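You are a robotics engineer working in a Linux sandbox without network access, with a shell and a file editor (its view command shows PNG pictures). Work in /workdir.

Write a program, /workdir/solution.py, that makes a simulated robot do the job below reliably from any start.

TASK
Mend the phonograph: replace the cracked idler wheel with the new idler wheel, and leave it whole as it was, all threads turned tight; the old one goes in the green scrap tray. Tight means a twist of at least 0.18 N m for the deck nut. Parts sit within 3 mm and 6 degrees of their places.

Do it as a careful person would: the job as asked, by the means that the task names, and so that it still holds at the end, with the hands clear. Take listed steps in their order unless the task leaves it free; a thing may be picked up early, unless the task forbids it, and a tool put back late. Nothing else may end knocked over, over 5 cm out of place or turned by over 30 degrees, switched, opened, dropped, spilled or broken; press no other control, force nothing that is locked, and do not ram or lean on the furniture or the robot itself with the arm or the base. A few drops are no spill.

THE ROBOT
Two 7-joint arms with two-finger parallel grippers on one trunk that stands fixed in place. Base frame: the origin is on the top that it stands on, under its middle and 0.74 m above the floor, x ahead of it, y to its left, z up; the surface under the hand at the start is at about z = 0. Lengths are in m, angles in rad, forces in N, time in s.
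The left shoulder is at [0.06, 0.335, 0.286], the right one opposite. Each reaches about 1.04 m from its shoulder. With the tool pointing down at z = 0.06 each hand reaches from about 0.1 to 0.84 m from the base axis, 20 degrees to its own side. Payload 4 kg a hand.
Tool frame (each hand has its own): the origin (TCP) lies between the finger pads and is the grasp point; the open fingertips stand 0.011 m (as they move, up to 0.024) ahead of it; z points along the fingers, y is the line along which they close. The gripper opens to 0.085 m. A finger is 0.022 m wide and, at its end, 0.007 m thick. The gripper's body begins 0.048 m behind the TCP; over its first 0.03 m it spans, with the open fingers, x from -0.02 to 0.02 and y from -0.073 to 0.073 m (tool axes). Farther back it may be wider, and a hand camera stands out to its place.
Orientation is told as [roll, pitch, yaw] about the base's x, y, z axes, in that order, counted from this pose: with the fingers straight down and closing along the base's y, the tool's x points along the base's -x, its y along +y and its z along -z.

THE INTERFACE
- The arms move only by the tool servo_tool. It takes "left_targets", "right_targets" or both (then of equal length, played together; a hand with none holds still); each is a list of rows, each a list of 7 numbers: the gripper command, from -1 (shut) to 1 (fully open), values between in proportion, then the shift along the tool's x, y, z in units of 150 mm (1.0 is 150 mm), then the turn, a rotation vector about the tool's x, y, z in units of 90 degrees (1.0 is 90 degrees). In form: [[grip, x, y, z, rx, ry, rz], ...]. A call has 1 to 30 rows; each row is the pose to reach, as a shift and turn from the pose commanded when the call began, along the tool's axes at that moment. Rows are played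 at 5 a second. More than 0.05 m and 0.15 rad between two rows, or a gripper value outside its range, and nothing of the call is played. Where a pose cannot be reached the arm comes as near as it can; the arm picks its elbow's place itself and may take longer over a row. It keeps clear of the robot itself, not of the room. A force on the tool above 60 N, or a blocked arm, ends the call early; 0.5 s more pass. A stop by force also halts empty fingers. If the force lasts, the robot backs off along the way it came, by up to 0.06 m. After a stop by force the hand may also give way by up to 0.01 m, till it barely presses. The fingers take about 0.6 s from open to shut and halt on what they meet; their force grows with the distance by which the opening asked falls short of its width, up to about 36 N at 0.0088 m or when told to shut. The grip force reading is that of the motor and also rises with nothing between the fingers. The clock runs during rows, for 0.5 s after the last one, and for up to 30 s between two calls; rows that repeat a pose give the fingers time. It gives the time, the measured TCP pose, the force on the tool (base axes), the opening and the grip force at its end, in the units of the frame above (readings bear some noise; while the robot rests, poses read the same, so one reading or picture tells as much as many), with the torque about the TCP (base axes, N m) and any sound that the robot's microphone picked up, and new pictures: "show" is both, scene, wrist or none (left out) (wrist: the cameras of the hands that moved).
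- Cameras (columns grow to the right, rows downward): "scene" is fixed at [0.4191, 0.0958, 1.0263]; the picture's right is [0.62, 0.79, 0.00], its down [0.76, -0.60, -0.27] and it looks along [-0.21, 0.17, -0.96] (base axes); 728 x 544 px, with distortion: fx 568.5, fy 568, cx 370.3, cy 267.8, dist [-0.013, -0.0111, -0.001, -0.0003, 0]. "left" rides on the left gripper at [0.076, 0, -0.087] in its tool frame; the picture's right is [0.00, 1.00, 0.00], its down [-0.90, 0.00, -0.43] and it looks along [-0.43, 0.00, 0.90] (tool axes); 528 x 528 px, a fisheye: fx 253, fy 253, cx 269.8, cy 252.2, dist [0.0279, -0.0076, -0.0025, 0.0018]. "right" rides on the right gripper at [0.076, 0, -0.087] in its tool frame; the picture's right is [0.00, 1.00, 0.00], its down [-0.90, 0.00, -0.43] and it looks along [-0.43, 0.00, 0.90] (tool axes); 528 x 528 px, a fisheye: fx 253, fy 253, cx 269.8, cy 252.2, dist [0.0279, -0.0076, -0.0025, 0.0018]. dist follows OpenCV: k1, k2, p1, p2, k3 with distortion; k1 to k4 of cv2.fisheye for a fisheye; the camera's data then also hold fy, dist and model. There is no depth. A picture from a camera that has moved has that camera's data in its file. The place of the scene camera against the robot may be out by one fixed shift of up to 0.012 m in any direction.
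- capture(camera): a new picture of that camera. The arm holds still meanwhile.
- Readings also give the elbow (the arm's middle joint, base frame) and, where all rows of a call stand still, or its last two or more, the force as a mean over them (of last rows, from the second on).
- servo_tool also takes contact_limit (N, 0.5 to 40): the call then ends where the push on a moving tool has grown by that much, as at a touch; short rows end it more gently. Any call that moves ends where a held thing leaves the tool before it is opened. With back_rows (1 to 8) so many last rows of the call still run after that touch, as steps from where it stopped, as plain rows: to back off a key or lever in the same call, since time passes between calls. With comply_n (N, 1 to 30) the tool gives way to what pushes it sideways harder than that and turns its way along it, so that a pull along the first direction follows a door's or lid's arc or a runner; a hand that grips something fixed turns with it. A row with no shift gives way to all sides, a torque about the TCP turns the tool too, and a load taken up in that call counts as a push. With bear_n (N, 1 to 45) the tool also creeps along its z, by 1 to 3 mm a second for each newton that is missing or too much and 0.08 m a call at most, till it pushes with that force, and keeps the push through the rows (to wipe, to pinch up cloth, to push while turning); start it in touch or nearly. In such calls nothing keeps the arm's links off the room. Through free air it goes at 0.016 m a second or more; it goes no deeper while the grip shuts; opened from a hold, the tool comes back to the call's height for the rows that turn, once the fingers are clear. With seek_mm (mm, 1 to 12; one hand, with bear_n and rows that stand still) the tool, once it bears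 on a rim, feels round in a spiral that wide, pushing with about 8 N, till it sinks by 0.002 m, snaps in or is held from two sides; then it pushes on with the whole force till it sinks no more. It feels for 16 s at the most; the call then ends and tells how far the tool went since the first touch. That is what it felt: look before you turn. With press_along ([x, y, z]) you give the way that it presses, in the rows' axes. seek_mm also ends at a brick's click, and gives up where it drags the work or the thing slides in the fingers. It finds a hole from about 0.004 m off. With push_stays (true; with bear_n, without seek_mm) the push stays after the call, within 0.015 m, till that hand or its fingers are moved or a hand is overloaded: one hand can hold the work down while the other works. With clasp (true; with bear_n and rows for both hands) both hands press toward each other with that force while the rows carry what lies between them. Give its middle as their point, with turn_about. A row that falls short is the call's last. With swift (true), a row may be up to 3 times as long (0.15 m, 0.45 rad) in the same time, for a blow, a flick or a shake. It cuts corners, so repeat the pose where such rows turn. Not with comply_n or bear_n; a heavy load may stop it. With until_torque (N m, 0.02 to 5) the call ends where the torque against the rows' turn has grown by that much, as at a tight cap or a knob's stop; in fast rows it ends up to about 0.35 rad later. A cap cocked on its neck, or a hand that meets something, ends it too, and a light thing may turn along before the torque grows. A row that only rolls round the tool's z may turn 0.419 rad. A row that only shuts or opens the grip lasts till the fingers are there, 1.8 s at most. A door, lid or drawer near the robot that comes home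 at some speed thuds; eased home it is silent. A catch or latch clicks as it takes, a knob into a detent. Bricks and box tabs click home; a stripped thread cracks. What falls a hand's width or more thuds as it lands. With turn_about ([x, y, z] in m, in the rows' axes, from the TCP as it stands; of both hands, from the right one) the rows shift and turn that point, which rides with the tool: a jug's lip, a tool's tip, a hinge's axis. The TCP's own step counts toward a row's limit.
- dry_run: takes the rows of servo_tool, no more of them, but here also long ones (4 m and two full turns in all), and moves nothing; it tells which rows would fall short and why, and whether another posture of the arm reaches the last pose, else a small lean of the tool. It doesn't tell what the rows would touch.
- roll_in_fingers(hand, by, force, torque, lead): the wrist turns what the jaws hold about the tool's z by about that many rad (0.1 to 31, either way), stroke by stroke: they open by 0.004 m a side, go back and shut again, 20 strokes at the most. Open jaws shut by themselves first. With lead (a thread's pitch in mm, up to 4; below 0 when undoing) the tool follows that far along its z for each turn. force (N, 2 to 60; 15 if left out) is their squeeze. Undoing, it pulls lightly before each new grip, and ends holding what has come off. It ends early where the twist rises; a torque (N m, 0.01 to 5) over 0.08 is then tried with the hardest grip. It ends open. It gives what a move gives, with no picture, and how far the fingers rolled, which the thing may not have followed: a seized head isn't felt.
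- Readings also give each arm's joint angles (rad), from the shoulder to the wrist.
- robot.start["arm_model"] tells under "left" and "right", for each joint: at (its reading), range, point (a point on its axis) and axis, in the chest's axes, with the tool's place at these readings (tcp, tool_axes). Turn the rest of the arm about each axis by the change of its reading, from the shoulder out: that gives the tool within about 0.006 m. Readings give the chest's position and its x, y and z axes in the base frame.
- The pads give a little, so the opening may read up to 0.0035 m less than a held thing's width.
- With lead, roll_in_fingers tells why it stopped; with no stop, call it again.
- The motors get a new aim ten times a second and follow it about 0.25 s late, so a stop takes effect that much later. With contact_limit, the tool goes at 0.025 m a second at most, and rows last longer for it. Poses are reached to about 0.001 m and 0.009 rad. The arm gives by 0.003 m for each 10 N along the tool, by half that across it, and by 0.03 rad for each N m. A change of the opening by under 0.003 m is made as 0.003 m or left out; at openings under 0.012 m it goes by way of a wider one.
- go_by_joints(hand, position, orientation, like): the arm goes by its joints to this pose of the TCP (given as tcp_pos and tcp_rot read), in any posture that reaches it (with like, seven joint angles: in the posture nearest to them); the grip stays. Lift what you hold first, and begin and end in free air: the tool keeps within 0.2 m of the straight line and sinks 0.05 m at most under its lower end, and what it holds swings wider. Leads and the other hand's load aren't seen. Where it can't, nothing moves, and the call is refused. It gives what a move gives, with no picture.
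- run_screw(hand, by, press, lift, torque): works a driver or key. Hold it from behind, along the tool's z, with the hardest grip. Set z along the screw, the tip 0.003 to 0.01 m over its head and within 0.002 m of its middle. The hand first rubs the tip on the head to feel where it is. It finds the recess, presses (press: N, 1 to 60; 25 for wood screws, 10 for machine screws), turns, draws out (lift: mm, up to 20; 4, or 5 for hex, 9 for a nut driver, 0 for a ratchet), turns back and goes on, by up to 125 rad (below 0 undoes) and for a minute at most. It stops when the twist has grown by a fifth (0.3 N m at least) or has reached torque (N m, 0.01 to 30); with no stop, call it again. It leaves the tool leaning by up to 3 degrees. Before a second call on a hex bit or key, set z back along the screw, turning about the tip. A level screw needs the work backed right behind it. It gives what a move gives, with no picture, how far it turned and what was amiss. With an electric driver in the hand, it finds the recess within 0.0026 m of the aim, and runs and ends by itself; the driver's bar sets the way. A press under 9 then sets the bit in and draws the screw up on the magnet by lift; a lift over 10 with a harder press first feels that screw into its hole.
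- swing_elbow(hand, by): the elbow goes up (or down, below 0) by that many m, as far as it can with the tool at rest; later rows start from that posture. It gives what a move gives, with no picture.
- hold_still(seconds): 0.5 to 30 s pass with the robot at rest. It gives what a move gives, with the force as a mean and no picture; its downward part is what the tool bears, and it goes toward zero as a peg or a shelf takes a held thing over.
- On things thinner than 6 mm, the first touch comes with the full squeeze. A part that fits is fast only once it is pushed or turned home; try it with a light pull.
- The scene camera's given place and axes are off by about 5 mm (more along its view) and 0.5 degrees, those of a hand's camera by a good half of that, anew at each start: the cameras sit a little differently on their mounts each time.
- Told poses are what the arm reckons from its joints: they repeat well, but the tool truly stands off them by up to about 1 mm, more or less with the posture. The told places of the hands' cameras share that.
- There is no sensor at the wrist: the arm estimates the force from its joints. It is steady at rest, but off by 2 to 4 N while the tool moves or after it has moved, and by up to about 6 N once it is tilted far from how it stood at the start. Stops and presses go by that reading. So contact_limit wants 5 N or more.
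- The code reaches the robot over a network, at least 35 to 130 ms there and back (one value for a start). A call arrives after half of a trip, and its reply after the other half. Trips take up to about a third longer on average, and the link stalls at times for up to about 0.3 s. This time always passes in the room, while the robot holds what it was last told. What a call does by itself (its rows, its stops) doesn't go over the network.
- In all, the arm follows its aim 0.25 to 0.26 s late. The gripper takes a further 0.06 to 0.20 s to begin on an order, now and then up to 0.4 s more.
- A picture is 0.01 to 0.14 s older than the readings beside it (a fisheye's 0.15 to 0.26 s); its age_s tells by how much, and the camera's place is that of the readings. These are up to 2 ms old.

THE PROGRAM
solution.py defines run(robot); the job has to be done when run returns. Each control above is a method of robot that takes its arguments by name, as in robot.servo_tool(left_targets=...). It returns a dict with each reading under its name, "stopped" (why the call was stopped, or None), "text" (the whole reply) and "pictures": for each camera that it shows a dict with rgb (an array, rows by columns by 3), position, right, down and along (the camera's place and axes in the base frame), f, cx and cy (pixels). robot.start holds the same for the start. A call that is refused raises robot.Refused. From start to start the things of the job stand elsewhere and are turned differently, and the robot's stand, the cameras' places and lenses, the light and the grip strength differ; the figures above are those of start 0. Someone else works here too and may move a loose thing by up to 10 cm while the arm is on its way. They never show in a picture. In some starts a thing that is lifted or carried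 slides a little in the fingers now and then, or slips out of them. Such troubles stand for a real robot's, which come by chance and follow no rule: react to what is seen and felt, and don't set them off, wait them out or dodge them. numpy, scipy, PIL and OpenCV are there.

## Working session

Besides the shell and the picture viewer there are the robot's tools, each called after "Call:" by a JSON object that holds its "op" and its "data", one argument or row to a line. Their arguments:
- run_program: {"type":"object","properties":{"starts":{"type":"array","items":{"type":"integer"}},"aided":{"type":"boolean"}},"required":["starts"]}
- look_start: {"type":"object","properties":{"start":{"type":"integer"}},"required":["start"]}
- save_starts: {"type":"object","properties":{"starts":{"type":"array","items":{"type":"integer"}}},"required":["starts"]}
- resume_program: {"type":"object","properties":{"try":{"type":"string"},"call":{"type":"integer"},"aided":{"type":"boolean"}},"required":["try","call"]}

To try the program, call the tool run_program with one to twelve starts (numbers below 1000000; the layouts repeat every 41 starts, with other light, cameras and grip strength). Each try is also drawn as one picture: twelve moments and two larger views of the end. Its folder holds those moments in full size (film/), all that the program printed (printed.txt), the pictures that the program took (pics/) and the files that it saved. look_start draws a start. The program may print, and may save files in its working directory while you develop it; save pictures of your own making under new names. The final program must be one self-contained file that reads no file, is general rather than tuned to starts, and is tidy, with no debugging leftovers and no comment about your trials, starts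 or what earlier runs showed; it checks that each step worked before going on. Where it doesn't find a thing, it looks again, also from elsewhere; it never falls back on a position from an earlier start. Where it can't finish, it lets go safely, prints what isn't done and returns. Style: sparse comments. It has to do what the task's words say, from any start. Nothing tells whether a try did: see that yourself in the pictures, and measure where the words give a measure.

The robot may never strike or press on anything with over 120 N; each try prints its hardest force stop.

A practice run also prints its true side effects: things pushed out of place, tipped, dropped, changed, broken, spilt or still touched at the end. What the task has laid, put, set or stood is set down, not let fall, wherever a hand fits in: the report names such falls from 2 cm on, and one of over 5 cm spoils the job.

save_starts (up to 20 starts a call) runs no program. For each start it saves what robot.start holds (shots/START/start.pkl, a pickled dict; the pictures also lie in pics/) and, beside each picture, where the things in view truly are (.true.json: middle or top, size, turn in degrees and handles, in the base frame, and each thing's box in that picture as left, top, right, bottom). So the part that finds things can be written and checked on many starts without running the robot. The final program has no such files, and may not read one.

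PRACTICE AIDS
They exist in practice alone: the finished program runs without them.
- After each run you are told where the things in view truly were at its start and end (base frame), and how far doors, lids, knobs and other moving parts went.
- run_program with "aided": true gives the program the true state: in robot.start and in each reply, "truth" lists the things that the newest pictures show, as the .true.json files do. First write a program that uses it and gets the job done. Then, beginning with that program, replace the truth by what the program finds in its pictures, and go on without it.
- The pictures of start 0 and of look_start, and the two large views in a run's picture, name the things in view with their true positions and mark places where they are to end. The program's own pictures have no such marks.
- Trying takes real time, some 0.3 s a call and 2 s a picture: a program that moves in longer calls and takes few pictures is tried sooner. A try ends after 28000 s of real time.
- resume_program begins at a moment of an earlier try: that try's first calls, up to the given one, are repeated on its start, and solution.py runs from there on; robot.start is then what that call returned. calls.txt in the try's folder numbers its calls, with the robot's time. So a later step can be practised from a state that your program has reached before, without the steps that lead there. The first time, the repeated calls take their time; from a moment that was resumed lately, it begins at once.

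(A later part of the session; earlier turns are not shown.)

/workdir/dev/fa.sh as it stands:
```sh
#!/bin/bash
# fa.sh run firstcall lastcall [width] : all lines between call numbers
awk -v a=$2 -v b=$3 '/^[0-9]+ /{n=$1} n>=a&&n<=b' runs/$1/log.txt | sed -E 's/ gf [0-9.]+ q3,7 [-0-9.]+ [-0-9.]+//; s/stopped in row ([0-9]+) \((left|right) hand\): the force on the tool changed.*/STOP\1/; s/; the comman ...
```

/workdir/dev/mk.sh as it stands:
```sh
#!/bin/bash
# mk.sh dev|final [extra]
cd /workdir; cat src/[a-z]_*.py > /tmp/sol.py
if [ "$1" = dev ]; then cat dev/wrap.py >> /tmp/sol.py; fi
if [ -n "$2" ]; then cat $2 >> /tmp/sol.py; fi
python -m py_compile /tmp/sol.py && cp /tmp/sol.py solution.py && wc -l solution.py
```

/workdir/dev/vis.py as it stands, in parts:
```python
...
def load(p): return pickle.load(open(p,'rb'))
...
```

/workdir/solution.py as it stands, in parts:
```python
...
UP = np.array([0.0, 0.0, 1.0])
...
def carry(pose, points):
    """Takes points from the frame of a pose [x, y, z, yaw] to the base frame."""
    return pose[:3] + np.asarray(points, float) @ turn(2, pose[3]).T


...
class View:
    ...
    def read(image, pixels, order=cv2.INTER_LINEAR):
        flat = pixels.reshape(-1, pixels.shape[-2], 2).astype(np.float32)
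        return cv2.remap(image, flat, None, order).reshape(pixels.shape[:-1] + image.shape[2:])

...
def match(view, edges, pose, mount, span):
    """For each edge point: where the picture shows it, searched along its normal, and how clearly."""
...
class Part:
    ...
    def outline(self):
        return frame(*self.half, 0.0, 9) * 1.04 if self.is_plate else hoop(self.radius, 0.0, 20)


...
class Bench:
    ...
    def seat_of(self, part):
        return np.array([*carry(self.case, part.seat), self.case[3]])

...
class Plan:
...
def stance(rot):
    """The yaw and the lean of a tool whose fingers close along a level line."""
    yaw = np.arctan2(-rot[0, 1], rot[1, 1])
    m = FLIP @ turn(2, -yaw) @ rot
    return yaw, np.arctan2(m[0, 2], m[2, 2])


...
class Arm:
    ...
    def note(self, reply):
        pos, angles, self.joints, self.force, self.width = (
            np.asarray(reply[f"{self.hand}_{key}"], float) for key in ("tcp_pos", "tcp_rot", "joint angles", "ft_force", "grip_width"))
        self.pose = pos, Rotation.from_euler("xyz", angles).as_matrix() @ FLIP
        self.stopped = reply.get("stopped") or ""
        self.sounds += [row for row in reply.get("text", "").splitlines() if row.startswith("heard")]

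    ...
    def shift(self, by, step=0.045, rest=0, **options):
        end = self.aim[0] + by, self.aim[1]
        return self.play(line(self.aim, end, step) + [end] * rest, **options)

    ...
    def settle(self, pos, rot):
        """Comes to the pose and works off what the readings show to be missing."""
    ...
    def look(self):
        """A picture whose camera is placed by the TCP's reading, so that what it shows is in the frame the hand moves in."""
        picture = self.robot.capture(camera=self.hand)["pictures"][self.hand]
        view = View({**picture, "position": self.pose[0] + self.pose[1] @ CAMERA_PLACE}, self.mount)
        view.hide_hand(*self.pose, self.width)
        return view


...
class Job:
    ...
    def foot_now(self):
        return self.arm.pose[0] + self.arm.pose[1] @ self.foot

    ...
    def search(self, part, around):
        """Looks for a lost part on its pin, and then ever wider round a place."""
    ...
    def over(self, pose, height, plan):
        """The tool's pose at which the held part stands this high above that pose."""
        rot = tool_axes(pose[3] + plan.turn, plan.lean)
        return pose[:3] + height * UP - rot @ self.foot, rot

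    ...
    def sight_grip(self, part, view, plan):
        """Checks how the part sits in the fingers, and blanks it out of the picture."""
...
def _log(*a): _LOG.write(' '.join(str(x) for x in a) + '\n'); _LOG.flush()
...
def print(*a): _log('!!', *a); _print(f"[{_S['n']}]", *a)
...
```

```bash
cd /workdir; grep -n '!!' runs/018_start38/log.txt; dev/fa.sh 018_start38 655 712 160
```

```text
714:!! Trying again: the adaptor ring does not go onto its pin.
776:!! Trying again: the spindle cap does not snap home.
655 1090.8 take/grip l 1 [0.3259,-0.274,0.0257] [-0.002,0.0,2.231] F [-1.4,0.3,0.9] Tz 0.09 w 0.0288 
656 1091.8 take/lift/shift l 2 [0.3259,-0.2733,0.0317] [-0.002,-0.002,2.231] F [-1.5,2.0,-0.9] Tz -0.09 w 0.0288 
657 1094.8 fit/go l 12 [0.1875,-0.1064,0.1715] [0.0,0.0,2.005] F [-1.2,1.4,-0.4] Tz -0.03 w 0.0288 
658 1094.8 fit/look
   fit spindle cap moved [ 0.1 -0.5  0. ] 0.0 sup 0.73 est-true [ 0.4 -0.5  0.3] yaw -0.1 tilt 0
   held est-true [ 0.3 -0.1  0.3] yaw -10.0 tilt 0 toolx [ 0.42 -0.91]
   refine 1 moved [-0.3  0.   0. ] 0.0 sup 0.83 
659 1096.5 fit/thread_on/settle l 5 [0.1878,-0.1068,0.1345] [0.0,-0.002,2.005] F [-2.0,1.0,-0.2] Tz 0.17 w 0.0288 
660 1097.5 fit/thread_on/settle l 2 [0.1878,-0.107,0.1349] [0.0,0.0,2.005] F [-2.0,1.3,-0.3] Tz 0.19 w 0.0288 
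661 1098.4 fit/thread_on/settle l 2 [0.1873,-0.106,0.1348] [0.0,0.0,2.005] F [-1.6,0.5,-0.9] Tz 0.2 w 0.0288 
662 1099.4 fit/thread_on/settle l 2 [0.1867,-0.1072,0.1347] [0.0,0.0,2.005] F [-1.5,0.8,0.2] Tz 0.05 w 0.0288 
663 1100.4 fit/thread_on/settle l 2 [0.1875,-0.106,0.1348] [0.0,0.0,2.005] F [-1.6,0.0,-0.3] Tz 0.1 w 0.0288 
664 1103.0 fit/thread_on/shift l 9 [0.1872,-0.1073,0.1236] [0.0,0.0,2.005] F [-2.1,0.1,0.6] Tz 0.12 w 0.0288 STOP9
   on pin spindle cap foot-seat [-0.1 -0.6  2.4] case-true [ 0.2 -0.3]
665 1104.3 fit/press_home/shift l 4 [0.1874,-0.1072,0.1235] [0.002,0.004,2.004] F [-3.1,-0.2,5.9] Tz 0.13 w 0.0288 
666 1105.7 fit/press_home/shift l 4 [0.1874,-0.1074,0.1235] [0.0,0.003,2.006] F [-2.4,2.0,11.9] Tz 0.13 w 0.0288 
667 1107.1 fit/press_home/shift l 4 [0.1875,-0.1078,0.1233] [0.0,0.005,2.006] F [-2.9,4.0,17.8] Tz 0.14 w 0.0288 
668 1108.5 fit/press_home/shift l 4 [0.1875,-0.1078,0.1231] [0.002,0.005,2.004] F [-4.4,5.5,23.9] Tz 0.16 w 0.0288 
669 1109.9 fit/press_home/shift l 4 [0.1876,-0.1082,0.1211] [0.001,0.009,2.004] F [-4.6,3.5,25.1] Tz 0.15 w 0.0288 
670 1111.2 fit/press_home/shift l 4 [0.1877,-0.1087,0.1183] [0.001,0.009,2.004] F [-4.2,2.3,25.3] Tz 0.11 w 0.0288 
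671 1112.6 fit/press_home/shift l 4 [0.1877,-0.1088,0.1175] [0.0,0.009,2.005] F [-4.5,4.4,30.6] Tz 0.2 w 0.0288 
672 1114.0 fit/press_home/shift l 4 [0.1877,-0.109,0.1174] [-0.002,0.007,2.005] F [-4.8,5.7,37.3] Tz 0.14 w 0.0288 
673 1115.4 fit/press_home/shift l 4 [0.1877,-0.109,0.1174] [-0.002,0.009,2.005] F [-4.1,5.8,42.4] Tz 0.14 w 0.0288 
674 1116.8 fit/press_home/shift l 4 [0.1876,-0.1091,0.1173] [-0.003,0.007,2.005] F [-4.5,7.5,48.1] Tz 0.13 w 0.0288 
675 1119.1 fit/press_home l 9 [0.1876,-0.1087,0.1174] [0.0,0.002,2.006] F [-1.8,-1.4,3.3] Tz 0.04 w 0.0288 
!! Trying again: the spindle cap does not snap home.
676 1122.7 recover/set_down/go l 14 [0.4278,-0.0451,0.039] [-0.002,0.0,2.594] F [-1.6,-0.5,0.6] Tz 0.04 w 0.0288 
677 1125.3 recover/set_down/shift l 10 [0.4281,-0.0453,0.0235] [-0.002,0.0,2.594] F [-1.4,1.4,0.3] Tz 0.07 w 0.0288 STOP10
678 1126.3 recover/set_down/let_go/grip l 1 [0.4281,-0.0454,0.0233] [-0.002,0.0,2.594] F [-1.1,1.1,-0.2] Tz 0.08 w 0.042 
679 1127.4 recover/set_down/let_go/shift l 2 [0.4279,-0.045,0.047] [-0.002,0.0,2.594] F [-1.2,-0.5,-0.8] Tz -0.13 w 0.042 
## PLAN spindle cap seat -> seat left lean 0 turn 105 [ 0.19 -0.11  0.1   0.17]
680 1130.2 take/go l 8 [0.427,-0.0456,0.0757] [-0.002,-0.002,2.594] F [-1.4,1.8,0.5] Tz 0.12 w 0.042 
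681 1130.2 take/sight_part/look
   fit spindle cap moved [-0.4  0.8  0. ] 0.0 sup 1.0 est-true [0.4 0.7 0. ] yaw 4.6 tilt 0
682 1131.8 take/seize/settle l 4 [0.4269,-0.0444,0.0428] [-0.002,-0.002,2.594] F [-2.1,1.8,0.2] Tz 0.09 w 0.042 
683 1132.8 take/seize/settle l 2 [0.427,-0.0445,0.0433] [-0.002,0.0,2.594] F [-1.9,2.0,0.1] Tz 0.09 w 0.042 
684 1133.8 take/seize/settle l 2 [0.4277,-0.0442,0.0422] [-0.002,-0.002,2.594] F [-2.0,0.8,-0.7] Tz 0.1 w 0.042 
685 1134.7 take/seize/settle l 2 [0.4278,-0.0443,0.0435] [-0.002,0.0,2.594] F [-1.2,1.2,-0.1] Tz 0.02 w 0.042 
686 1135.7 take/seize/settle l 2 [0.4268,-0.0446,0.0421] [-0.002,-0.002,2.594] F [-1.6,0.8,-1.1] Tz 0.14 w 0.042 
687 1137.5 take/seize/shift l 5 [0.427,-0.0441,0.0254] [-0.002,-0.002,2.594] F [-1.9,0.8,-0.9] Tz 0.1 w 0.042 
688 1139.1 take/grip l 1 [0.427,-0.0441,0.0256] [-0.002,0.0,2.594] F [-2.2,0.8,-0.8] Tz 0.11 w 0.0288 
689 1140.1 take/lift/shift l 2 [0.427,-0.0443,0.032] [-0.002,0.0,2.594] F [-1.0,-1.6,-0.2] Tz -0.1 w 0.0288 
690 1143.3 fit/go l 13 [0.1862,-0.106,0.1713] [0.002,0.002,2.007] F [-1.9,2.0,-1.1] Tz -0.04 w 0.0288 
691 1143.3 fit/look
   fit spindle cap moved [-0.2  0.1  0. ] 0.0 sup 0.73 est-true [ 0.1 -0.4 -0.1] yaw 5.0 tilt 0
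   held est-true [ 0.4 -0.5 -0.1] yaw -5.0 tilt 0 toolx [ 0.42 -0.91]
   refine 1 moved [0.1 0.1 0. ] 0.01 sup 0.84 
692 1145.0 fit/thread_on/settle l 5 [0.1867,-0.1065,0.1347] [0.002,0.002,2.007] F [-0.6,0.6,1.0] Tz 0.16 w 0.0288 
693 1146.0 fit/thread_on/settle l 2 [0.1864,-0.1057,0.1351] [0.002,0.002,2.009] F [-1.2,0.9,1.1] Tz 0.09 w 0.0288 
694 1147.0 fit/thread_on/settle l 2 [0.1874,-0.105,0.135] [0.002,0.002,2.009] F [-1.8,1.0,0.8] Tz 0.0 w 0.0288 
695 1148.0 fit/thread_on/settle l 2 [0.1876,-0.1061,0.1347] [0.002,0.0,2.007] F [-2.3,1.1,-0.2] Tz 0.09 w 0.0288 
696 1148.9 fit/thread_on/settle l 2 [0.1867,-0.1063,0.1348] [0.002,0.002,2.007] F [-2.9,0.8,-0.3] Tz -0.05 w 0.0288 
697 1151.5 fit/thread_on/shift l 9 [0.1866,-0.1064,0.1233] [0.002,0.0,2.007] F [-2.1,-0.8,0.9] Tz -0.06 w 0.0288 STOP9
   on pin spindle cap foot-seat [-0.5 -0.6  1.9] case-true [ 0.2 -0.3]
698 1153.0 fit/press_home/shift l 4 [0.1866,-0.1066,0.1232] [0.002,0.002,2.007] F [-2.5,-0.1,6.5] Tz 0.0 w 0.0288 
699 1154.3 fit/press_home/shift l 4 [0.1867,-0.1069,0.1231] [0.002,0.005,2.007] F [-2.4,0.0,11.7] Tz 0.03 w 0.0288 
700 1155.7 fit/press_home/shift l 4 [0.1869,-0.1074,0.123] [0.0,0.005,2.007] F [-2.9,2.5,18.0] Tz 0.01 w 0.0288 
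701 1157.1 fit/press_home/shift l 4 [0.1869,-0.1075,0.1229] [0.0,0.007,2.007] F [-3.2,4.3,24.0] Tz 0.01 w 0.0288 
702 1158.5 fit/press_home/shift l 4 [0.1867,-0.1067,0.122] [0.0,0.009,2.007] F [-3.3,6.7,28.3] Tz 0.11 w 0.0288 heard: snap
703 1160.3 fit/press_home l 6 [0.1868,-0.1067,0.122] [0.002,0.007,2.007] F [-0.8,-3.1,2.0] Tz 0.12 w 0.0288 
704 1161.2 fit/let_go/grip l 1 [0.1863,-0.106,0.1206] [0.0,-0.003,2.007] F [-2.5,-0.5,0.4] Tz 0.08 w 0.0424 
705 1162.2 fit/let_go/shift l 2 [0.1866,-0.1062,0.1438] [0.0,-0.002,2.008] F [-2.2,2.1,-1.4] Tz -0.02 w 0.0424 
## DONE spindle cap seat 1162.2
706 1168.2 withdraw/go l 27 [0.3594,0.2404,0.4697] [-0.003,0.002,-1.571] F [-2.3,-0.5,-1.0] Tz 0.1 w 0.0853 
```

```bash
cd /workdir; for r in runs/018_*; do echo $r; grep -E "press_home|on pin (keeper|spindle)" $r/log.txt | sed -E 's/ gf [0-9.]+ q3,7 [-0-9.]+ [-0-9.]+//; s/, /,/g' | awk '/on pin/{printf "\n  %s %s", $3, substr($0,index($0,"["),18); next} {match($0,/,[0-9.]+\] \[/); z=substr($0,RSTART+1,RLENGTH-4); match($0,/,[-0-9.]+\] Tz/); f=substr($0,RSTART+1,RLENGTH-5); printf " %.1f/%s%s", z*1000,f,($0~/snap/?"*":"")} END{print ""}'; done
```

```text
runs/018_start1

  keeper [ 0.5 -0.2  0.8] c 70.7/8.1 70.6/16.2 69.7/21.0* 69.7/1.8
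  spindle [0.1 0.5 1.5] case 122.8/8.1 121.9/13.6* 121.9/3.6
runs/018_start10

  keeper [ 0.1 -0.1  0.8] c 70.8/8.3 70.6/14.7 69.9/20.1* 69.8/3.9
  spindle [ 0.7  0.3 -0.3] c 120.7/9.2 120.6/15.8 120.5/22.0 119.5/25.1* 119.5/5.3
runs/018_start16

  keeper [ 0.2 -0.6  0.7] c 70.9/8.6 70.8/16.6 69.8/22.8* 69.8/3.9
runs/018_start21

runs/018_start23

  keeper [ 0.3 -0.2  1.2] c 71.2/6.4 71.2/11.9 71.1/17.2 71.0/22.6 69.9/25.4* 69.9/3.2
  spindle [ 0.2 -0.5  1.6] c 123.5/5.4 123.4/11.1 123.3/16.8 123.2/22.6 121.4/23.8 118.7/24.2* 118.6/1.9
runs/018_start26

  keeper [ 0.  -0.7  0.8] c 70.7/13.6 69.8/19.5* 69.8/3.1
  spindle [-0.1 -0.7  2. ] c 123.2/8.8 123.0/15.2 122.0/20.5* 122.0/4.2
runs/018_start29

runs/018_start3

  keeper [ 0.1 -0.1  1.1] c 70.7/8.4 70.6/15.6 69.6/20.6* 69.7/3.2
  spindle [0.6 0.6 1.6] case 123.3/11.8 122.3/14.9* 122.3/3.8
runs/018_start34

runs/018_start38

  keeper [-0.  -0.5  1. ] c 70.9/11.5 70.8/17.3 69.8/23.2* 69.8/2.8
  spindle [-0.1 -0.6  2.4] c 123.5/5.9 123.5/11.9 123.3/17.8 123.1/23.9 121.1/25.1 118.3/25.3 117.5/30.6 117.4/37.3 117.4/42.4 117.3/48.1 117.4/3.3
  spindle [-0.5 -0.6  1.9] c 123.2/6.5 123.1/11.7 123.0/18.0 122.9/24.0 122.0/28.3* 122.0/2.0
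runs/018_start4

  keeper [ 0.2 -0.4  1. ] c 70.4/6.5 70.3/11.2 70.2/16.5 69.2/20.2* 69.2/3.1
  spindle [ 0.5 -0.2  1.3] c 123.3/6.7 123.2/12.0 123.1/17.3 123.0/22.6 120.7/23.1* 120.6/2.7
runs/018_start9

  keeper [-0.2 -1.6  1. ] c 71.2/6.0 71.1/12.5 70.9/19.7 70.2/25.8* 70.2/2.6
  spindle [-0.2  0.1  1.5] c 122.9/7.4 122.7/12.9 121.8/18.1* 121.8/3.6
```

```bash
cd /workdir; cat > dev/res.py <<'E'
"""res.py RUN CALL [body.py]: builds solution.py that resumes from the capture with this call number."""
import sys,glob,pickle,base64,subprocess,re
run,n=sys.argv[1],int(sys.argv[2])
vs=[pickle.load(open(f,'rb')) for f in sorted(glob.glob(f'/workdir/runs/{run}/v*.pkl'))]
d=[v for v in vs if v['n']<=n][-1]
mounts={v['hand']:v['mount'] for v in vs if v['mount'] is not None}
m=pickle.load(open(f'/workdir/runs/{run}/map.pkl','rb'))
m=(m[0],m[1].astype('float16'),m[2].astype('float16'),m[3],m[4])
done=0; plan=None
for l in open(f'/workdir/runs/{run}/log.txt'):
    k=re.match(r'(\d+) ',l)
    if k and int(k.group(1))>n: break
    done+=l.startswith('## DONE')
    if l.startswith('## PLAN'): plan=l
blob=base64.b64encode(pickle.dumps(dict(state=d['state'],mounts=mounts,map=m,hand=d['hand'],done=done,plan=plan))).decode()
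src=f'''
import base64 as _b64
_R = _pk.loads(_b64.b64decode("{blob}"))
def _restore(robot):
    job = Job(robot); b = job.bench; st = _R['state']
    b.case, b.tray, b.leaflet = st['case'], st['tray'], st['leaflet']
    b.map_centre, b.room, b.doubt, b.bins = _R['map'][0], _R['map'][1].astype(float), _R['map'][2].astype(float), _R['map'][3]
    for k, (s, p, u) in st['parts'].items(): b.parts[k].seated, b.parts[k].pose, b.parts[k].undone = s, p, u
    for h, a in job.arms.items(): a.mount = _R['mounts'].get(h); a.folded = h != _R['hand']
    job.arm = job.arms[_R['hand']]; job.foot = st['foot']; job.arm.opening = float(job.arm.width)
    import re
    k = re.search(r'-> (\\w+) (\\w+) lean (\\S+) turn (\\S+) \\[(.*)\\]', _R['plan'])
    plan = Plan(k.group(2), np.radians(float(k.group(3))), np.radians(float(k.group(4))), np.array(k.group(5).split(), float), k.group(1))
    if st['held']:
        part = job.held = b.parts[st['held']]; job.arm.opening = 0.0
        pose = np.array([*job.foot_now(), stance(job.arm.pose[1])[0] - plan.turn])
        job.load = (carry(pose, part.outline()) - job.arm.pose[0]) @ job.arm.pose[1]
        plan.target[3] = pose[3]
    return job, plan
'''
if len(sys.argv)>3: src+=open(sys.argv[3]).read()
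open('/tmp/x_res.py','w').write(src)
print('done steps',done,plan,'held',d['state']['held'],'at capture',d['n'])
subprocess.run(['/workdir/dev/mk.sh','dev','/tmp/x_res.py'])
E
cat > dev/x_seek.py <<'E'
def _run(robot):
    job, plan = _restore(robot); arm, part, bench = job.arm, job.held, job.bench
    seat = bench.seat_of(part); seat[3] = plan.target[3]
    for off, mm, n in (((0,0),3,8), ((0.0015,0),3,8), ((0,0.0015),3,8), ((-0.002,-0.001),4,8), ((0.001,-0.003),5,10), ((0.001,0.001),2,5)):
        _log('## TRY', off, mm, n)
        arm.settle(*job.over(seat + [*off, 0, 0], part.entry + 0.003, plan))
        r = robot.servo_tool(**{arm.hand + '_targets': [[-1, 0, 0, 0, 0, 0, 0]] * 2}, bear_n=n, seek_mm=mm)
        _log(r['text']); arm.note(r); arm.aim = arm.pose
        _log('   foot-seat', (job.foot_now() - seat[:3]) * 1e3)
        arm.shift((part.entry + 0.005 - (job.foot_now() - seat[:3])[2]) * UP, 0.005)
        view = arm.look(); job.sight_grip(part, view, plan)
E
python dev/res.py 018_start1 392 dev/x_seek.py
```

```text
1594 solution.py
done steps 14 ## PLAN adaptor ring seat -> seat right lean 0 turn 45 [ 0.38 -0.24  0.08  2.62]
 held adaptor ring at capture 392
```

Call:
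{"op": "resume_program", "data": {
  "try": "018_start1",
  "call": 392,
  "aided": true
}}

```text
start 1: the program ran to its end; ended at 917 s after 41 calls; force stops 0; side effects: rp adaptor is still touched; picture: runs/019_start1/film.png
truly, at the start (base frame, m): phonograph case middle [0.36, -0.219, 0.053], turned 151.0 degrees; new idler wheel middle [0.171, -0.37, 0.009], turned -131.0 degrees; deck plate middle [0.379, -0.236, 0.064], turned 151.0 degrees; turntable platter middle [0.379, -0.236, 0.079], turned 151.0 degrees; singles adaptor ring middle [0.379, -0.236, 0.086], turned 151.0 degrees; deck nut middle [0.417, -0.346, 0.067], turned 151.0 degrees; deck nut middle [0.342, -0.126, 0.067], turned 151.0 degrees; spindle cap middle [0.379, -0.236, 0.104], turned 151.0 degrees; green scrap tray top [0.078, -0.105, 0.004], turned -46.0 degrees; parts bin middle [0.396, -0.863, 0.063], turned 135.0 degrees
truly, at the end (base frame, m): phonograph case middle [0.36, -0.22, 0.053], turned 150.0 degrees; new idler wheel middle [0.333, -0.21, 0.034], turned 110.0 degrees; deck plate middle [0.379, -0.238, 0.064], turned 150.0 degrees; turntable platter middle [0.379, -0.237, 0.079], turned 155.0 degrees; singles adaptor ring middle [0.379, -0.237, 0.11], turned 150.0 degrees; deck nut middle [0.416, -0.347, 0.067], turned -38.0 degrees; deck nut middle [0.342, -0.127, 0.067], turned -61.0 degrees; spindle cap middle [0.381, -0.478, 0.008], turned 110.0 degrees; cracked idler wheel middle [0.082, -0.105, 0.013], turned 104.0 degrees; green scrap tray top [0.078, -0.105, 0.004], turned -46.0 degrees; scrap tray middle [0.078, -0.105, 0.011], turned 134.0 degrees
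end 917.3 s 41 calls, cpu 2
```

```bash
cd /workdir; grep -v -E "^(left_|right_(joint|elbow|grasp)|chest|truth|time_s)" runs/019_start1/log.txt | sed -E 's/ gf [0-9.]+ q3,7 [-0-9.]+ [-0-9.]+//; s/, /,/g' | cut -c1-330 | grep -v settle
```

```text
## TRY (0,0) 3 8
5 833.2  r 2 [0.379,-0.2377,0.1046] [-0.002,0.0,-2.88] F [0.4,0.4,-0.3] Tz 0.0 w 0.037 the right tool went since the first touch: [0.0008,-0.0002,-0.018] | stopped in row 2 (right hand): it sank and bears again,or is held from two sides; the commanded pose is now the measured one
right_tcp_pos: [0.379,-0.2377,0.1046]
right_tcp_rot: [-0.002,0.0,-2.88]
right_ft_force: [0.4,0.4,-0.3]
right_mean force: [0.36,-0.24,4.02]
right_wrist_torque: [-0.15,0.03,0.0]
right_grip_width: 0.037
right joints allow a turn about the tool's z of: [4.363,-4.363]
the right tool went since the first touch: [0.0008,-0.0002,-0.018]
stopped in row 2 (right hand): it sank and bears again,or is held from two sides; the commanded pose is now the measured one
   foot-seat [1.04 0.17 0.2 ]
6 834.8 shift r 5 [0.3787,-0.2375,0.1273] [-0.002,0.0,-2.88] F [0.7,-0.9,0.0] Tz -0.01 w 0.037 
7 834.8 look
   fit adaptor ring moved [ 0.1 -0.1  0. ] 0.0 sup 1.0 est-true [-0.2 -0.5 -0.1] yaw -0.0 tilt 0
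   held est-true [-0.3 -0.4 -0.1] yaw -150.0 tilt 0 toolx [0.97 0.26]
## TRY (0.0015,0) 3 8
13 858.4  r 2 [0.3778,-0.237,0.1041] [0.0,0.0,-2.857] F [2.5,0.7,8.7] Tz 0.12 w 0.037 the right tool went since the first touch: [-0.0017,0.0014,-0.0005]
right_tcp_pos: [0.3778,-0.237,0.1041]
right_tcp_rot: [0.0,0.0,-2.857]
right_ft_force: [2.5,0.7,8.7]
right_mean force: [0.92,0.19,6.94]
right_wrist_torque: [0.0,0.16,0.12]
right_grip_width: 0.037
right joints allow a turn about the tool's z of: [4.363,-4.363]
the right tool went since the first touch: [-0.0017,0.0014,-0.0005]
   foot-seat [-0.14  0.82 -0.3 ]
14 859.9 shift r 5 [0.3751,-0.2363,0.1234] [0.0,0.002,-2.848] F [1.8,-0.2,-0.2] Tz 0.07 w 0.037 
15 859.9 look
   fit adaptor ring moved [-0.5 -0.3  0. ] 0.0 sup 1.0 est-true [-1.4 -0.5 -1. ] yaw -0.2 tilt 0
   held est-true [-0.9 -0.3 -1. ] yaw -152.0 tilt 0 toolx [0.96 0.29]
## TRY (0,0.0015) 3 8
19 881.5  r 2 [0.379,-0.2385,0.1038] [-0.004,0.004,-2.908] F [0.7,3.9,7.1] Tz 0.03 w 0.037 the right tool went since the first touch: [0.0007,-0.0015,-0.0002]
right_tcp_pos: [0.379,-0.2385,0.1038]
right_tcp_rot: [-0.004,0.004,-2.908]
right_ft_force: [0.7,3.9,7.1]
right_mean force: [1.16,0.16,7.22]
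right_wrist_torque: [-0.21,-0.03,0.03]
right_grip_width: 0.037
right joints allow a turn about the tool's z of: [4.363,-4.363]
the right tool went since the first touch: [0.0007,-0.0015,-0.0002]
   foot-seat [ 1.14 -0.55 -0.6 ]
20 883.1 shift r 5 [0.3776,-0.2402,0.1233] [-0.003,0.004,-2.892] F [1.2,-0.1,0.5] Tz 0.12 w 0.037 
21 883.1 look
   fit adaptor ring moved [-0.6 -0.4  0. ] 0.0 sup 1.0 est-true [-0.9 -0.5 -1.1] yaw 0.3 tilt 0
   held est-true [-0.3 -0.1 -1.1] yaw -149.0 tilt 0 toolx [0.97 0.25]
## TRY (-0.002,-0.001) 4 8
26 893.4  r 2 [0.3763,-0.2364,0.1217] [0.007,0.003,-2.889] F [0.9,0.4,0.4] Tz 0.04 w 0.037 the right tool went since the first touch: [0.0006,0.0029,0.0] | stopped in row 2 (right hand): it sank and bears again,or is held from two sides; the commanded pose is now the measured one
right_tcp_pos: [0.3763,-0.2364,0.1217]
right_tcp_rot: [0.007,0.003,-2.889]
right_ft_force: [0.9,0.4,0.4]
right_mean force: [1.3,0.19,7.7]
right_wrist_torque: [-0.05,0.17,0.04]
right_grip_width: 0.037
right joints allow a turn about the tool's z of: [4.363,-4.538]
the right tool went since the first touch: [0.0006,0.0029,0.0]
stopped in row 2 (right hand): it sank and bears again,or is held from two sides; the commanded pose is now the measured one
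   foot-seat [-1.52  1.26 17.3 ]
27 894.4 shift r 2 [0.3767,-0.236,0.1278] [0.007,0.003,-2.889] F [1.7,-0.3,0.5] Tz 0.05 w 0.037 
28 894.4 look
   fit adaptor ring moved [-0.6 -0.4  0. ] 0.0 sup 0.98 est-true [-0.8 -0.5 -0.6] yaw -0.5 tilt 1
   held est-true [-0.2 -0.2 -0.6] yaw -150.0 tilt 1 toolx [0.97 0.25]
## TRY (0.001,-0.003) 5 10
31 903.6  r 2 [0.3794,-0.2372,0.1036] [0.0,-0.002,-2.876] F [0.8,0.5,1.0] Tz 0.05 w 0.037 the right tool went since the first touch: [0.0,0.0034,-0.018] | stopped in row 2 (right hand): it sank and bears again,or is held from two sides; the commanded pose is now the measured one
right_tcp_pos: [0.3794,-0.2372,0.1036]
right_tcp_rot: [0.0,-0.002,-2.876]
right_ft_force: [0.8,0.5,1.0]
right_mean force: [0.7,-0.34,6.81]
right_wrist_torque: [-0.07,0.13,0.05]
right_grip_width: 0.037
right joints allow a turn about the tool's z of: [4.363,-4.363]
the right tool went since the first touch: [0.0,0.0034,-0.018]
stopped in row 2 (right hand): it sank and bears again,or is held from two sides; the commanded pose is now the measured one
   foot-seat [ 1.41  0.61 -0.8 ]
32 905.1 shift r 5 [0.3798,-0.2375,0.1277] [0.0,-0.002,-2.878] F [1.3,0.1,0.1] Tz 0.05 w 0.037 
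33 905.1 look
   fit adaptor ring moved [-0.5 -0.3  0. ] 0.0 sup 1.0 est-true [-0.8 -0.8 -0.7] yaw 0.1 tilt 0
   held est-true [-0.3 -0.5 -0.7] yaw -150.0 tilt 0 toolx [0.97 0.26]
## TRY (0.001,0.001) 2 5
39 915.7  r 2 [0.3784,-0.2371,0.1034] [0.0,-0.002,-2.876] F [1.1,-0.2,0.6] Tz 0.12 w 0.037 the right tool went since the first touch: [-0.001,-0.0012,-0.018] | stopped in row 2 (right hand): it sank and bears again,or is held from two sides; the commanded pose is now the measured one
right_tcp_pos: [0.3784,-0.2371,0.1034]
right_tcp_rot: [0.0,-0.002,-2.876]
right_ft_force: [1.1,-0.2,0.6]
right_mean force: [1.39,0.35,2.92]
right_wrist_torque: [0.1,0.08,0.12]
right_grip_width: 0.037
right joints allow a turn about the tool's z of: [4.363,-4.363]
the right tool went since the first touch: [-0.001,-0.0012,-0.018]
stopped in row 2 (right hand): it sank and bears again,or is held from two sides; the commanded pose is now the measured one
   foot-seat [ 0.41  0.71 -1.  ]
40 917.3 shift r 5 [0.3784,-0.2377,0.1275] [0.0,-0.002,-2.878] F [2.1,0.1,-0.2] Tz 0.09 w 0.037 
41 917.3 look
   fit adaptor ring moved [-0.2 -0.3  0. ] 0.0 sup 1.0 est-true [-0.9 -1.  -0.9] yaw 0.1 tilt 0
   held est-true [-0.7 -0.7 -0.9] yaw -150.0 tilt 0 toolx [0.97 0.26]
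```

```bash
cd /workdir; grep -l -i "left the tool" runs/*/log.txt runs/*/printed.txt 2>/dev/null; for f in runs/01[5-8]*/log.txt; do echo "$f $(grep -c '## DONE' $f) $(grep -c 'left the tool' $f) thud $(grep -c thud $f)"; done; grep -h -B3 -A3 "left the tool" runs/01*/log.txt | sed -E 's/ gf [0-9.]+ q3,7 [-0-9.]+ [-0-9.]+//; s/, /,/g' | cut -c1-220
```

```text
runs/016_start23/log.txt
runs/018_start23/log.txt
runs/016_start0/log.txt 16 0 thud 0
runs/016_start17/log.txt 9 0 thud 0
runs/016_start23/log.txt 9 1 thud 1
runs/016_start26/log.txt 7 0 thud 0
runs/016_start3/log.txt 9 0 thud 0
runs/016_start6/log.txt 9 0 thud 0
runs/017_start0/log.txt 0 0 thud 0
runs/017_start17/log.txt 0 0 thud 0
runs/017_start23/log.txt 0 0 thud 0
runs/017_start3/log.txt 0 0 thud 0
runs/018_start1/log.txt 16 0 thud 0
runs/018_start10/log.txt 16 0 thud 0
runs/018_start16/log.txt 13 0 thud 0
runs/018_start21/log.txt 0 0 thud 0
runs/018_start23/log.txt 16 1 thud 1
runs/018_start26/log.txt 16 0 thud 0
runs/018_start29/log.txt 6 0 thud 0
runs/018_start3/log.txt 16 0 thud 0
runs/018_start34/log.txt 0 0 thud 0
runs/018_start38/log.txt 16 0 thud 0
runs/018_start4/log.txt 16 0 thud 0
runs/018_start9/log.txt 16 0 thud 0
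324 657.0 fit/look
   fit keeper cap moved [ 2.8 -2.8  0. ] 0.0 sup 0.0 est-true [ 1.1 -1.7 -0.2] yaw 1.5 tilt 0
!! Trying again: the keeper cap has shifted in the fingers.
325 659.9 recover/set_down/go l 12 [0.218,-0.1329,0.0506] [0.0,-0.003,2.152] F [0.1,1.4,-2.3] Tz -0.02 w 0.0 heard: thud | stopped in row 10 (left hand): the held thing left the tool; the commanded pose is now the measur
326 661.1 recover/grip l 1 [0.218,-0.1325,0.0502] [0.0,-0.003,2.152] F [0.3,1.2,-2.4] Tz -0.01 w 0.0122 
327 662.4 recover/shift l 3 [0.2178,-0.1331,0.0755] [0.0,-0.003,2.152] F [-0.4,0.6,-0.9] Tz -0.14 w 0.0122 
328 664.5 recover/search/views_of/go l 7 [0.2182,-0.1126,0.1804] [-0.002,0.0,1.915] F [-0.8,1.6,-1.8] Tz -0.15 w 0.0851 
--
406 874.1 take/seize/shift r 5 [0.7153,-0.1611,0.0415] [0.005,-0.004,-3.134] F [-0.8,-1.0,-1.0] Tz 0.03 w 0.0378 
407 875.4 take/grip r 1 [0.7153,-0.161,0.0418] [0.005,-0.004,3.14] F [-0.5,-1.4,0.3] Tz 0.01 w 0.023 
408 876.5 take/lift/shift r 2 [0.7151,-0.161,0.0477] [0.005,-0.004,3.14] F [0.2,-1.2,-3.7] Tz -0.04 w 0.023 
409 878.4 fit/go r 14 [0.6238,-0.1139,0.1641] [0.002,0.003,-2.993] F [-0.4,-2.0,0.1] Tz 0.12 w 0.0 heard: thud | stopped in row 7 (right hand): the held thing left the tool; the commanded pose is now the measured one
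!! Trying again: the platter is no longer in the hand.
410 879.4 recover/grip r 1 [0.6237,-0.1139,0.1641] [0.0,0.003,-2.993] F [-1.1,-1.6,0.4] Tz 0.08 w 0.0122 
411 880.6 recover/shift r 3 [0.6244,-0.1137,0.1895] [0.0,0.005,-2.993] F [-0.2,-0.9,0.4] Tz -0.01 w 0.0122 
```

```bash
cd /workdir; cat > /tmp/a.py <<'E'
import glob,pickle,re,numpy as np,collections
TN={'spindle cap': 'spindle cap', 'adaptor ring': 'singles adaptor ring', 'platter': 'turntable platter', 'deck plate': 'deck plate', 'keeper cap': 'keeper', 'old wheel': 'cracked idler', 'new wheel': 'new idler'}
out=collections.defaultdict(list)
for f in sorted(glob.glob('runs/01[5678]_*/log.txt')):
    r=f[:-8]; V={int(p[-7:-4]):p for p in glob.glob(r+'/v*.pkl')}; name=None
    def ty(n,name):
        d=pickle.load(open(V[n],'rb')); c=[t for t in d['truth'] or [] if TN[name] in t['name'] and 'yaw' in t and 'goal' not in t['name']]
        return c[0]['yaw'] if c else None
    last=None
    for l in open(f):
        m=re.match(r'## PLAN (.*) (table|seat|tray) ->',l)
        if m: name=m.group(1)
        m=re.match(r'(\d+) \S+ take/sight_part/look',l)
        if m: last=int(m.group(1))
        m=re.match(r'(\d+) \S+ take/grip . 1 \[.*?\] \[(.*?)\].* w (\S+)',l)
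        if m and name in TN:
            y=ty(last,name); tool=np.degrees(float(m.group(2).split(',')[2]))
            if y is not None: out[name].append((round((tool-y)%90,1),round(float(m.group(3))*1e3,1)))
for k,v in out.items(): print(k,' '.join(f'{a:.0f}:{b}' for a,b in sorted(v)))
E
python /tmp/a.py
```

```text
spindle cap 14:28.7 15:28.7 15:28.9 15:28.8 15:28.8 15:28.8 15:28.8 16:28.8 16:28.7 16:28.8 16:28.8 16:28.8 16:28.8 16:28.8 17:28.8 17:28.8 17:28.8 17:28.8 18:28.8 18:28.8 20:28.8 44:28.7 44:28.7 45:28.9 45:28.7 45:28.8 45:28.7 45:28.7 45:28.8 45:28.9 72:28.8 73:28.8 73:28.8 73:28.8 73:28.8 74:28.8 74:28.8 74:28.8 74:28.7 75:28.8 75:28.8 75:28.7 75:28.8 75:28.8 75:28.8 75:28.8
adaptor ring 15:36.7 15:37.0 15:36.8 15:37.0 15:36.7 15:37.0 15:36.6 15:36.7 15:36.8 15:36.8 15:36.8 44:37.0 44:37.0 45:37.0 45:37.0 45:36.8 45:36.8 45:37.0 45:36.8 46:36.8 74:36.7 74:36.8 74:36.7 75:37.0 75:36.7 75:36.7 75:36.8 76:36.7
platter 15:23.1 15:22.1 15:23.1 15:23.3 15:23.0 15:23.0 16:23.1 16:23.0 16:22.9 23:22.1 24:22.4 45:24.1 45:24.1 45:24.1 45:24.0 45:24.0 45:24.1 45:24.0 45:24.1 45:24.1 67:22.1 75:23.1 75:23.1 75:23.2 75:23.1 76:23.1
deck plate 14:34.8 14:34.9 15:34.8 15:34.9 15:34.9 15:34.7 16:34.7 16:34.7 45:34.8 45:34.7 45:34.8 45:34.7 45:34.9 45:34.7 45:34.7 46:34.8 46:34.7 46:34.9 74:34.8 74:34.8 75:34.8 75:34.8 75:34.7 75:34.8 75:34.9 75:34.9
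keeper cap 15:15.6 15:15.6 15:16.0 15:16.0 15:15.6 15:16.0 15:16.0 44:16.0 45:16.1 45:16.0 45:15.8 45:15.8 45:15.8 45:15.8 45:16.0 45:16.1 45:16.0 45:15.8 45:15.8 45:15.8 45:16.0 45:16.0 45:16.0 45:15.8 45:15.8 45:15.8 45:16.0 45:15.8 45:15.8 45:16.0 46:16.0 46:16.0 46:16.0 46:16.0 46:16.0 46:16.0 46:16.0 46:16.0 48:15.8 48:15.8 51:15.8 52:15.8 52:15.8 52:15.8 64:15.5 65:15.5 65:15.5 65:15.5 67:15.9 69:15.9 72:15.9 74:16.1 74:15.9 74:16.1 74:16.1 74:16.1 74:16.1 74:16.1 74:16.1 74:16.1 74:16.1 75:15.9 75:16.1 75:15.9 75:16.1 76:16.0
old wheel 12:15.5 13:15.5 14:15.6 14:15.5 15:15.4 15:15.4 15:15.2 17:15.2 18:15.2 19:15.2 19:15.2 45:16.0 45:16.1 45:16.0 73:15.2 73:15.2 75:14.8 75:15.2 75:15.2 75:15.5 75:15.1 75:15.5 76:15.5 76:15.5
new wheel 4:16.0 5:16.0 5:0.0 6:16.0 10:15.6 15:15.6 18:14.8 22:14.9 24:14.7 26:15.2 38:15.8 50:16.0 52:16.1 55:15.5 55:0.0 59:15.6 71:15.2
```

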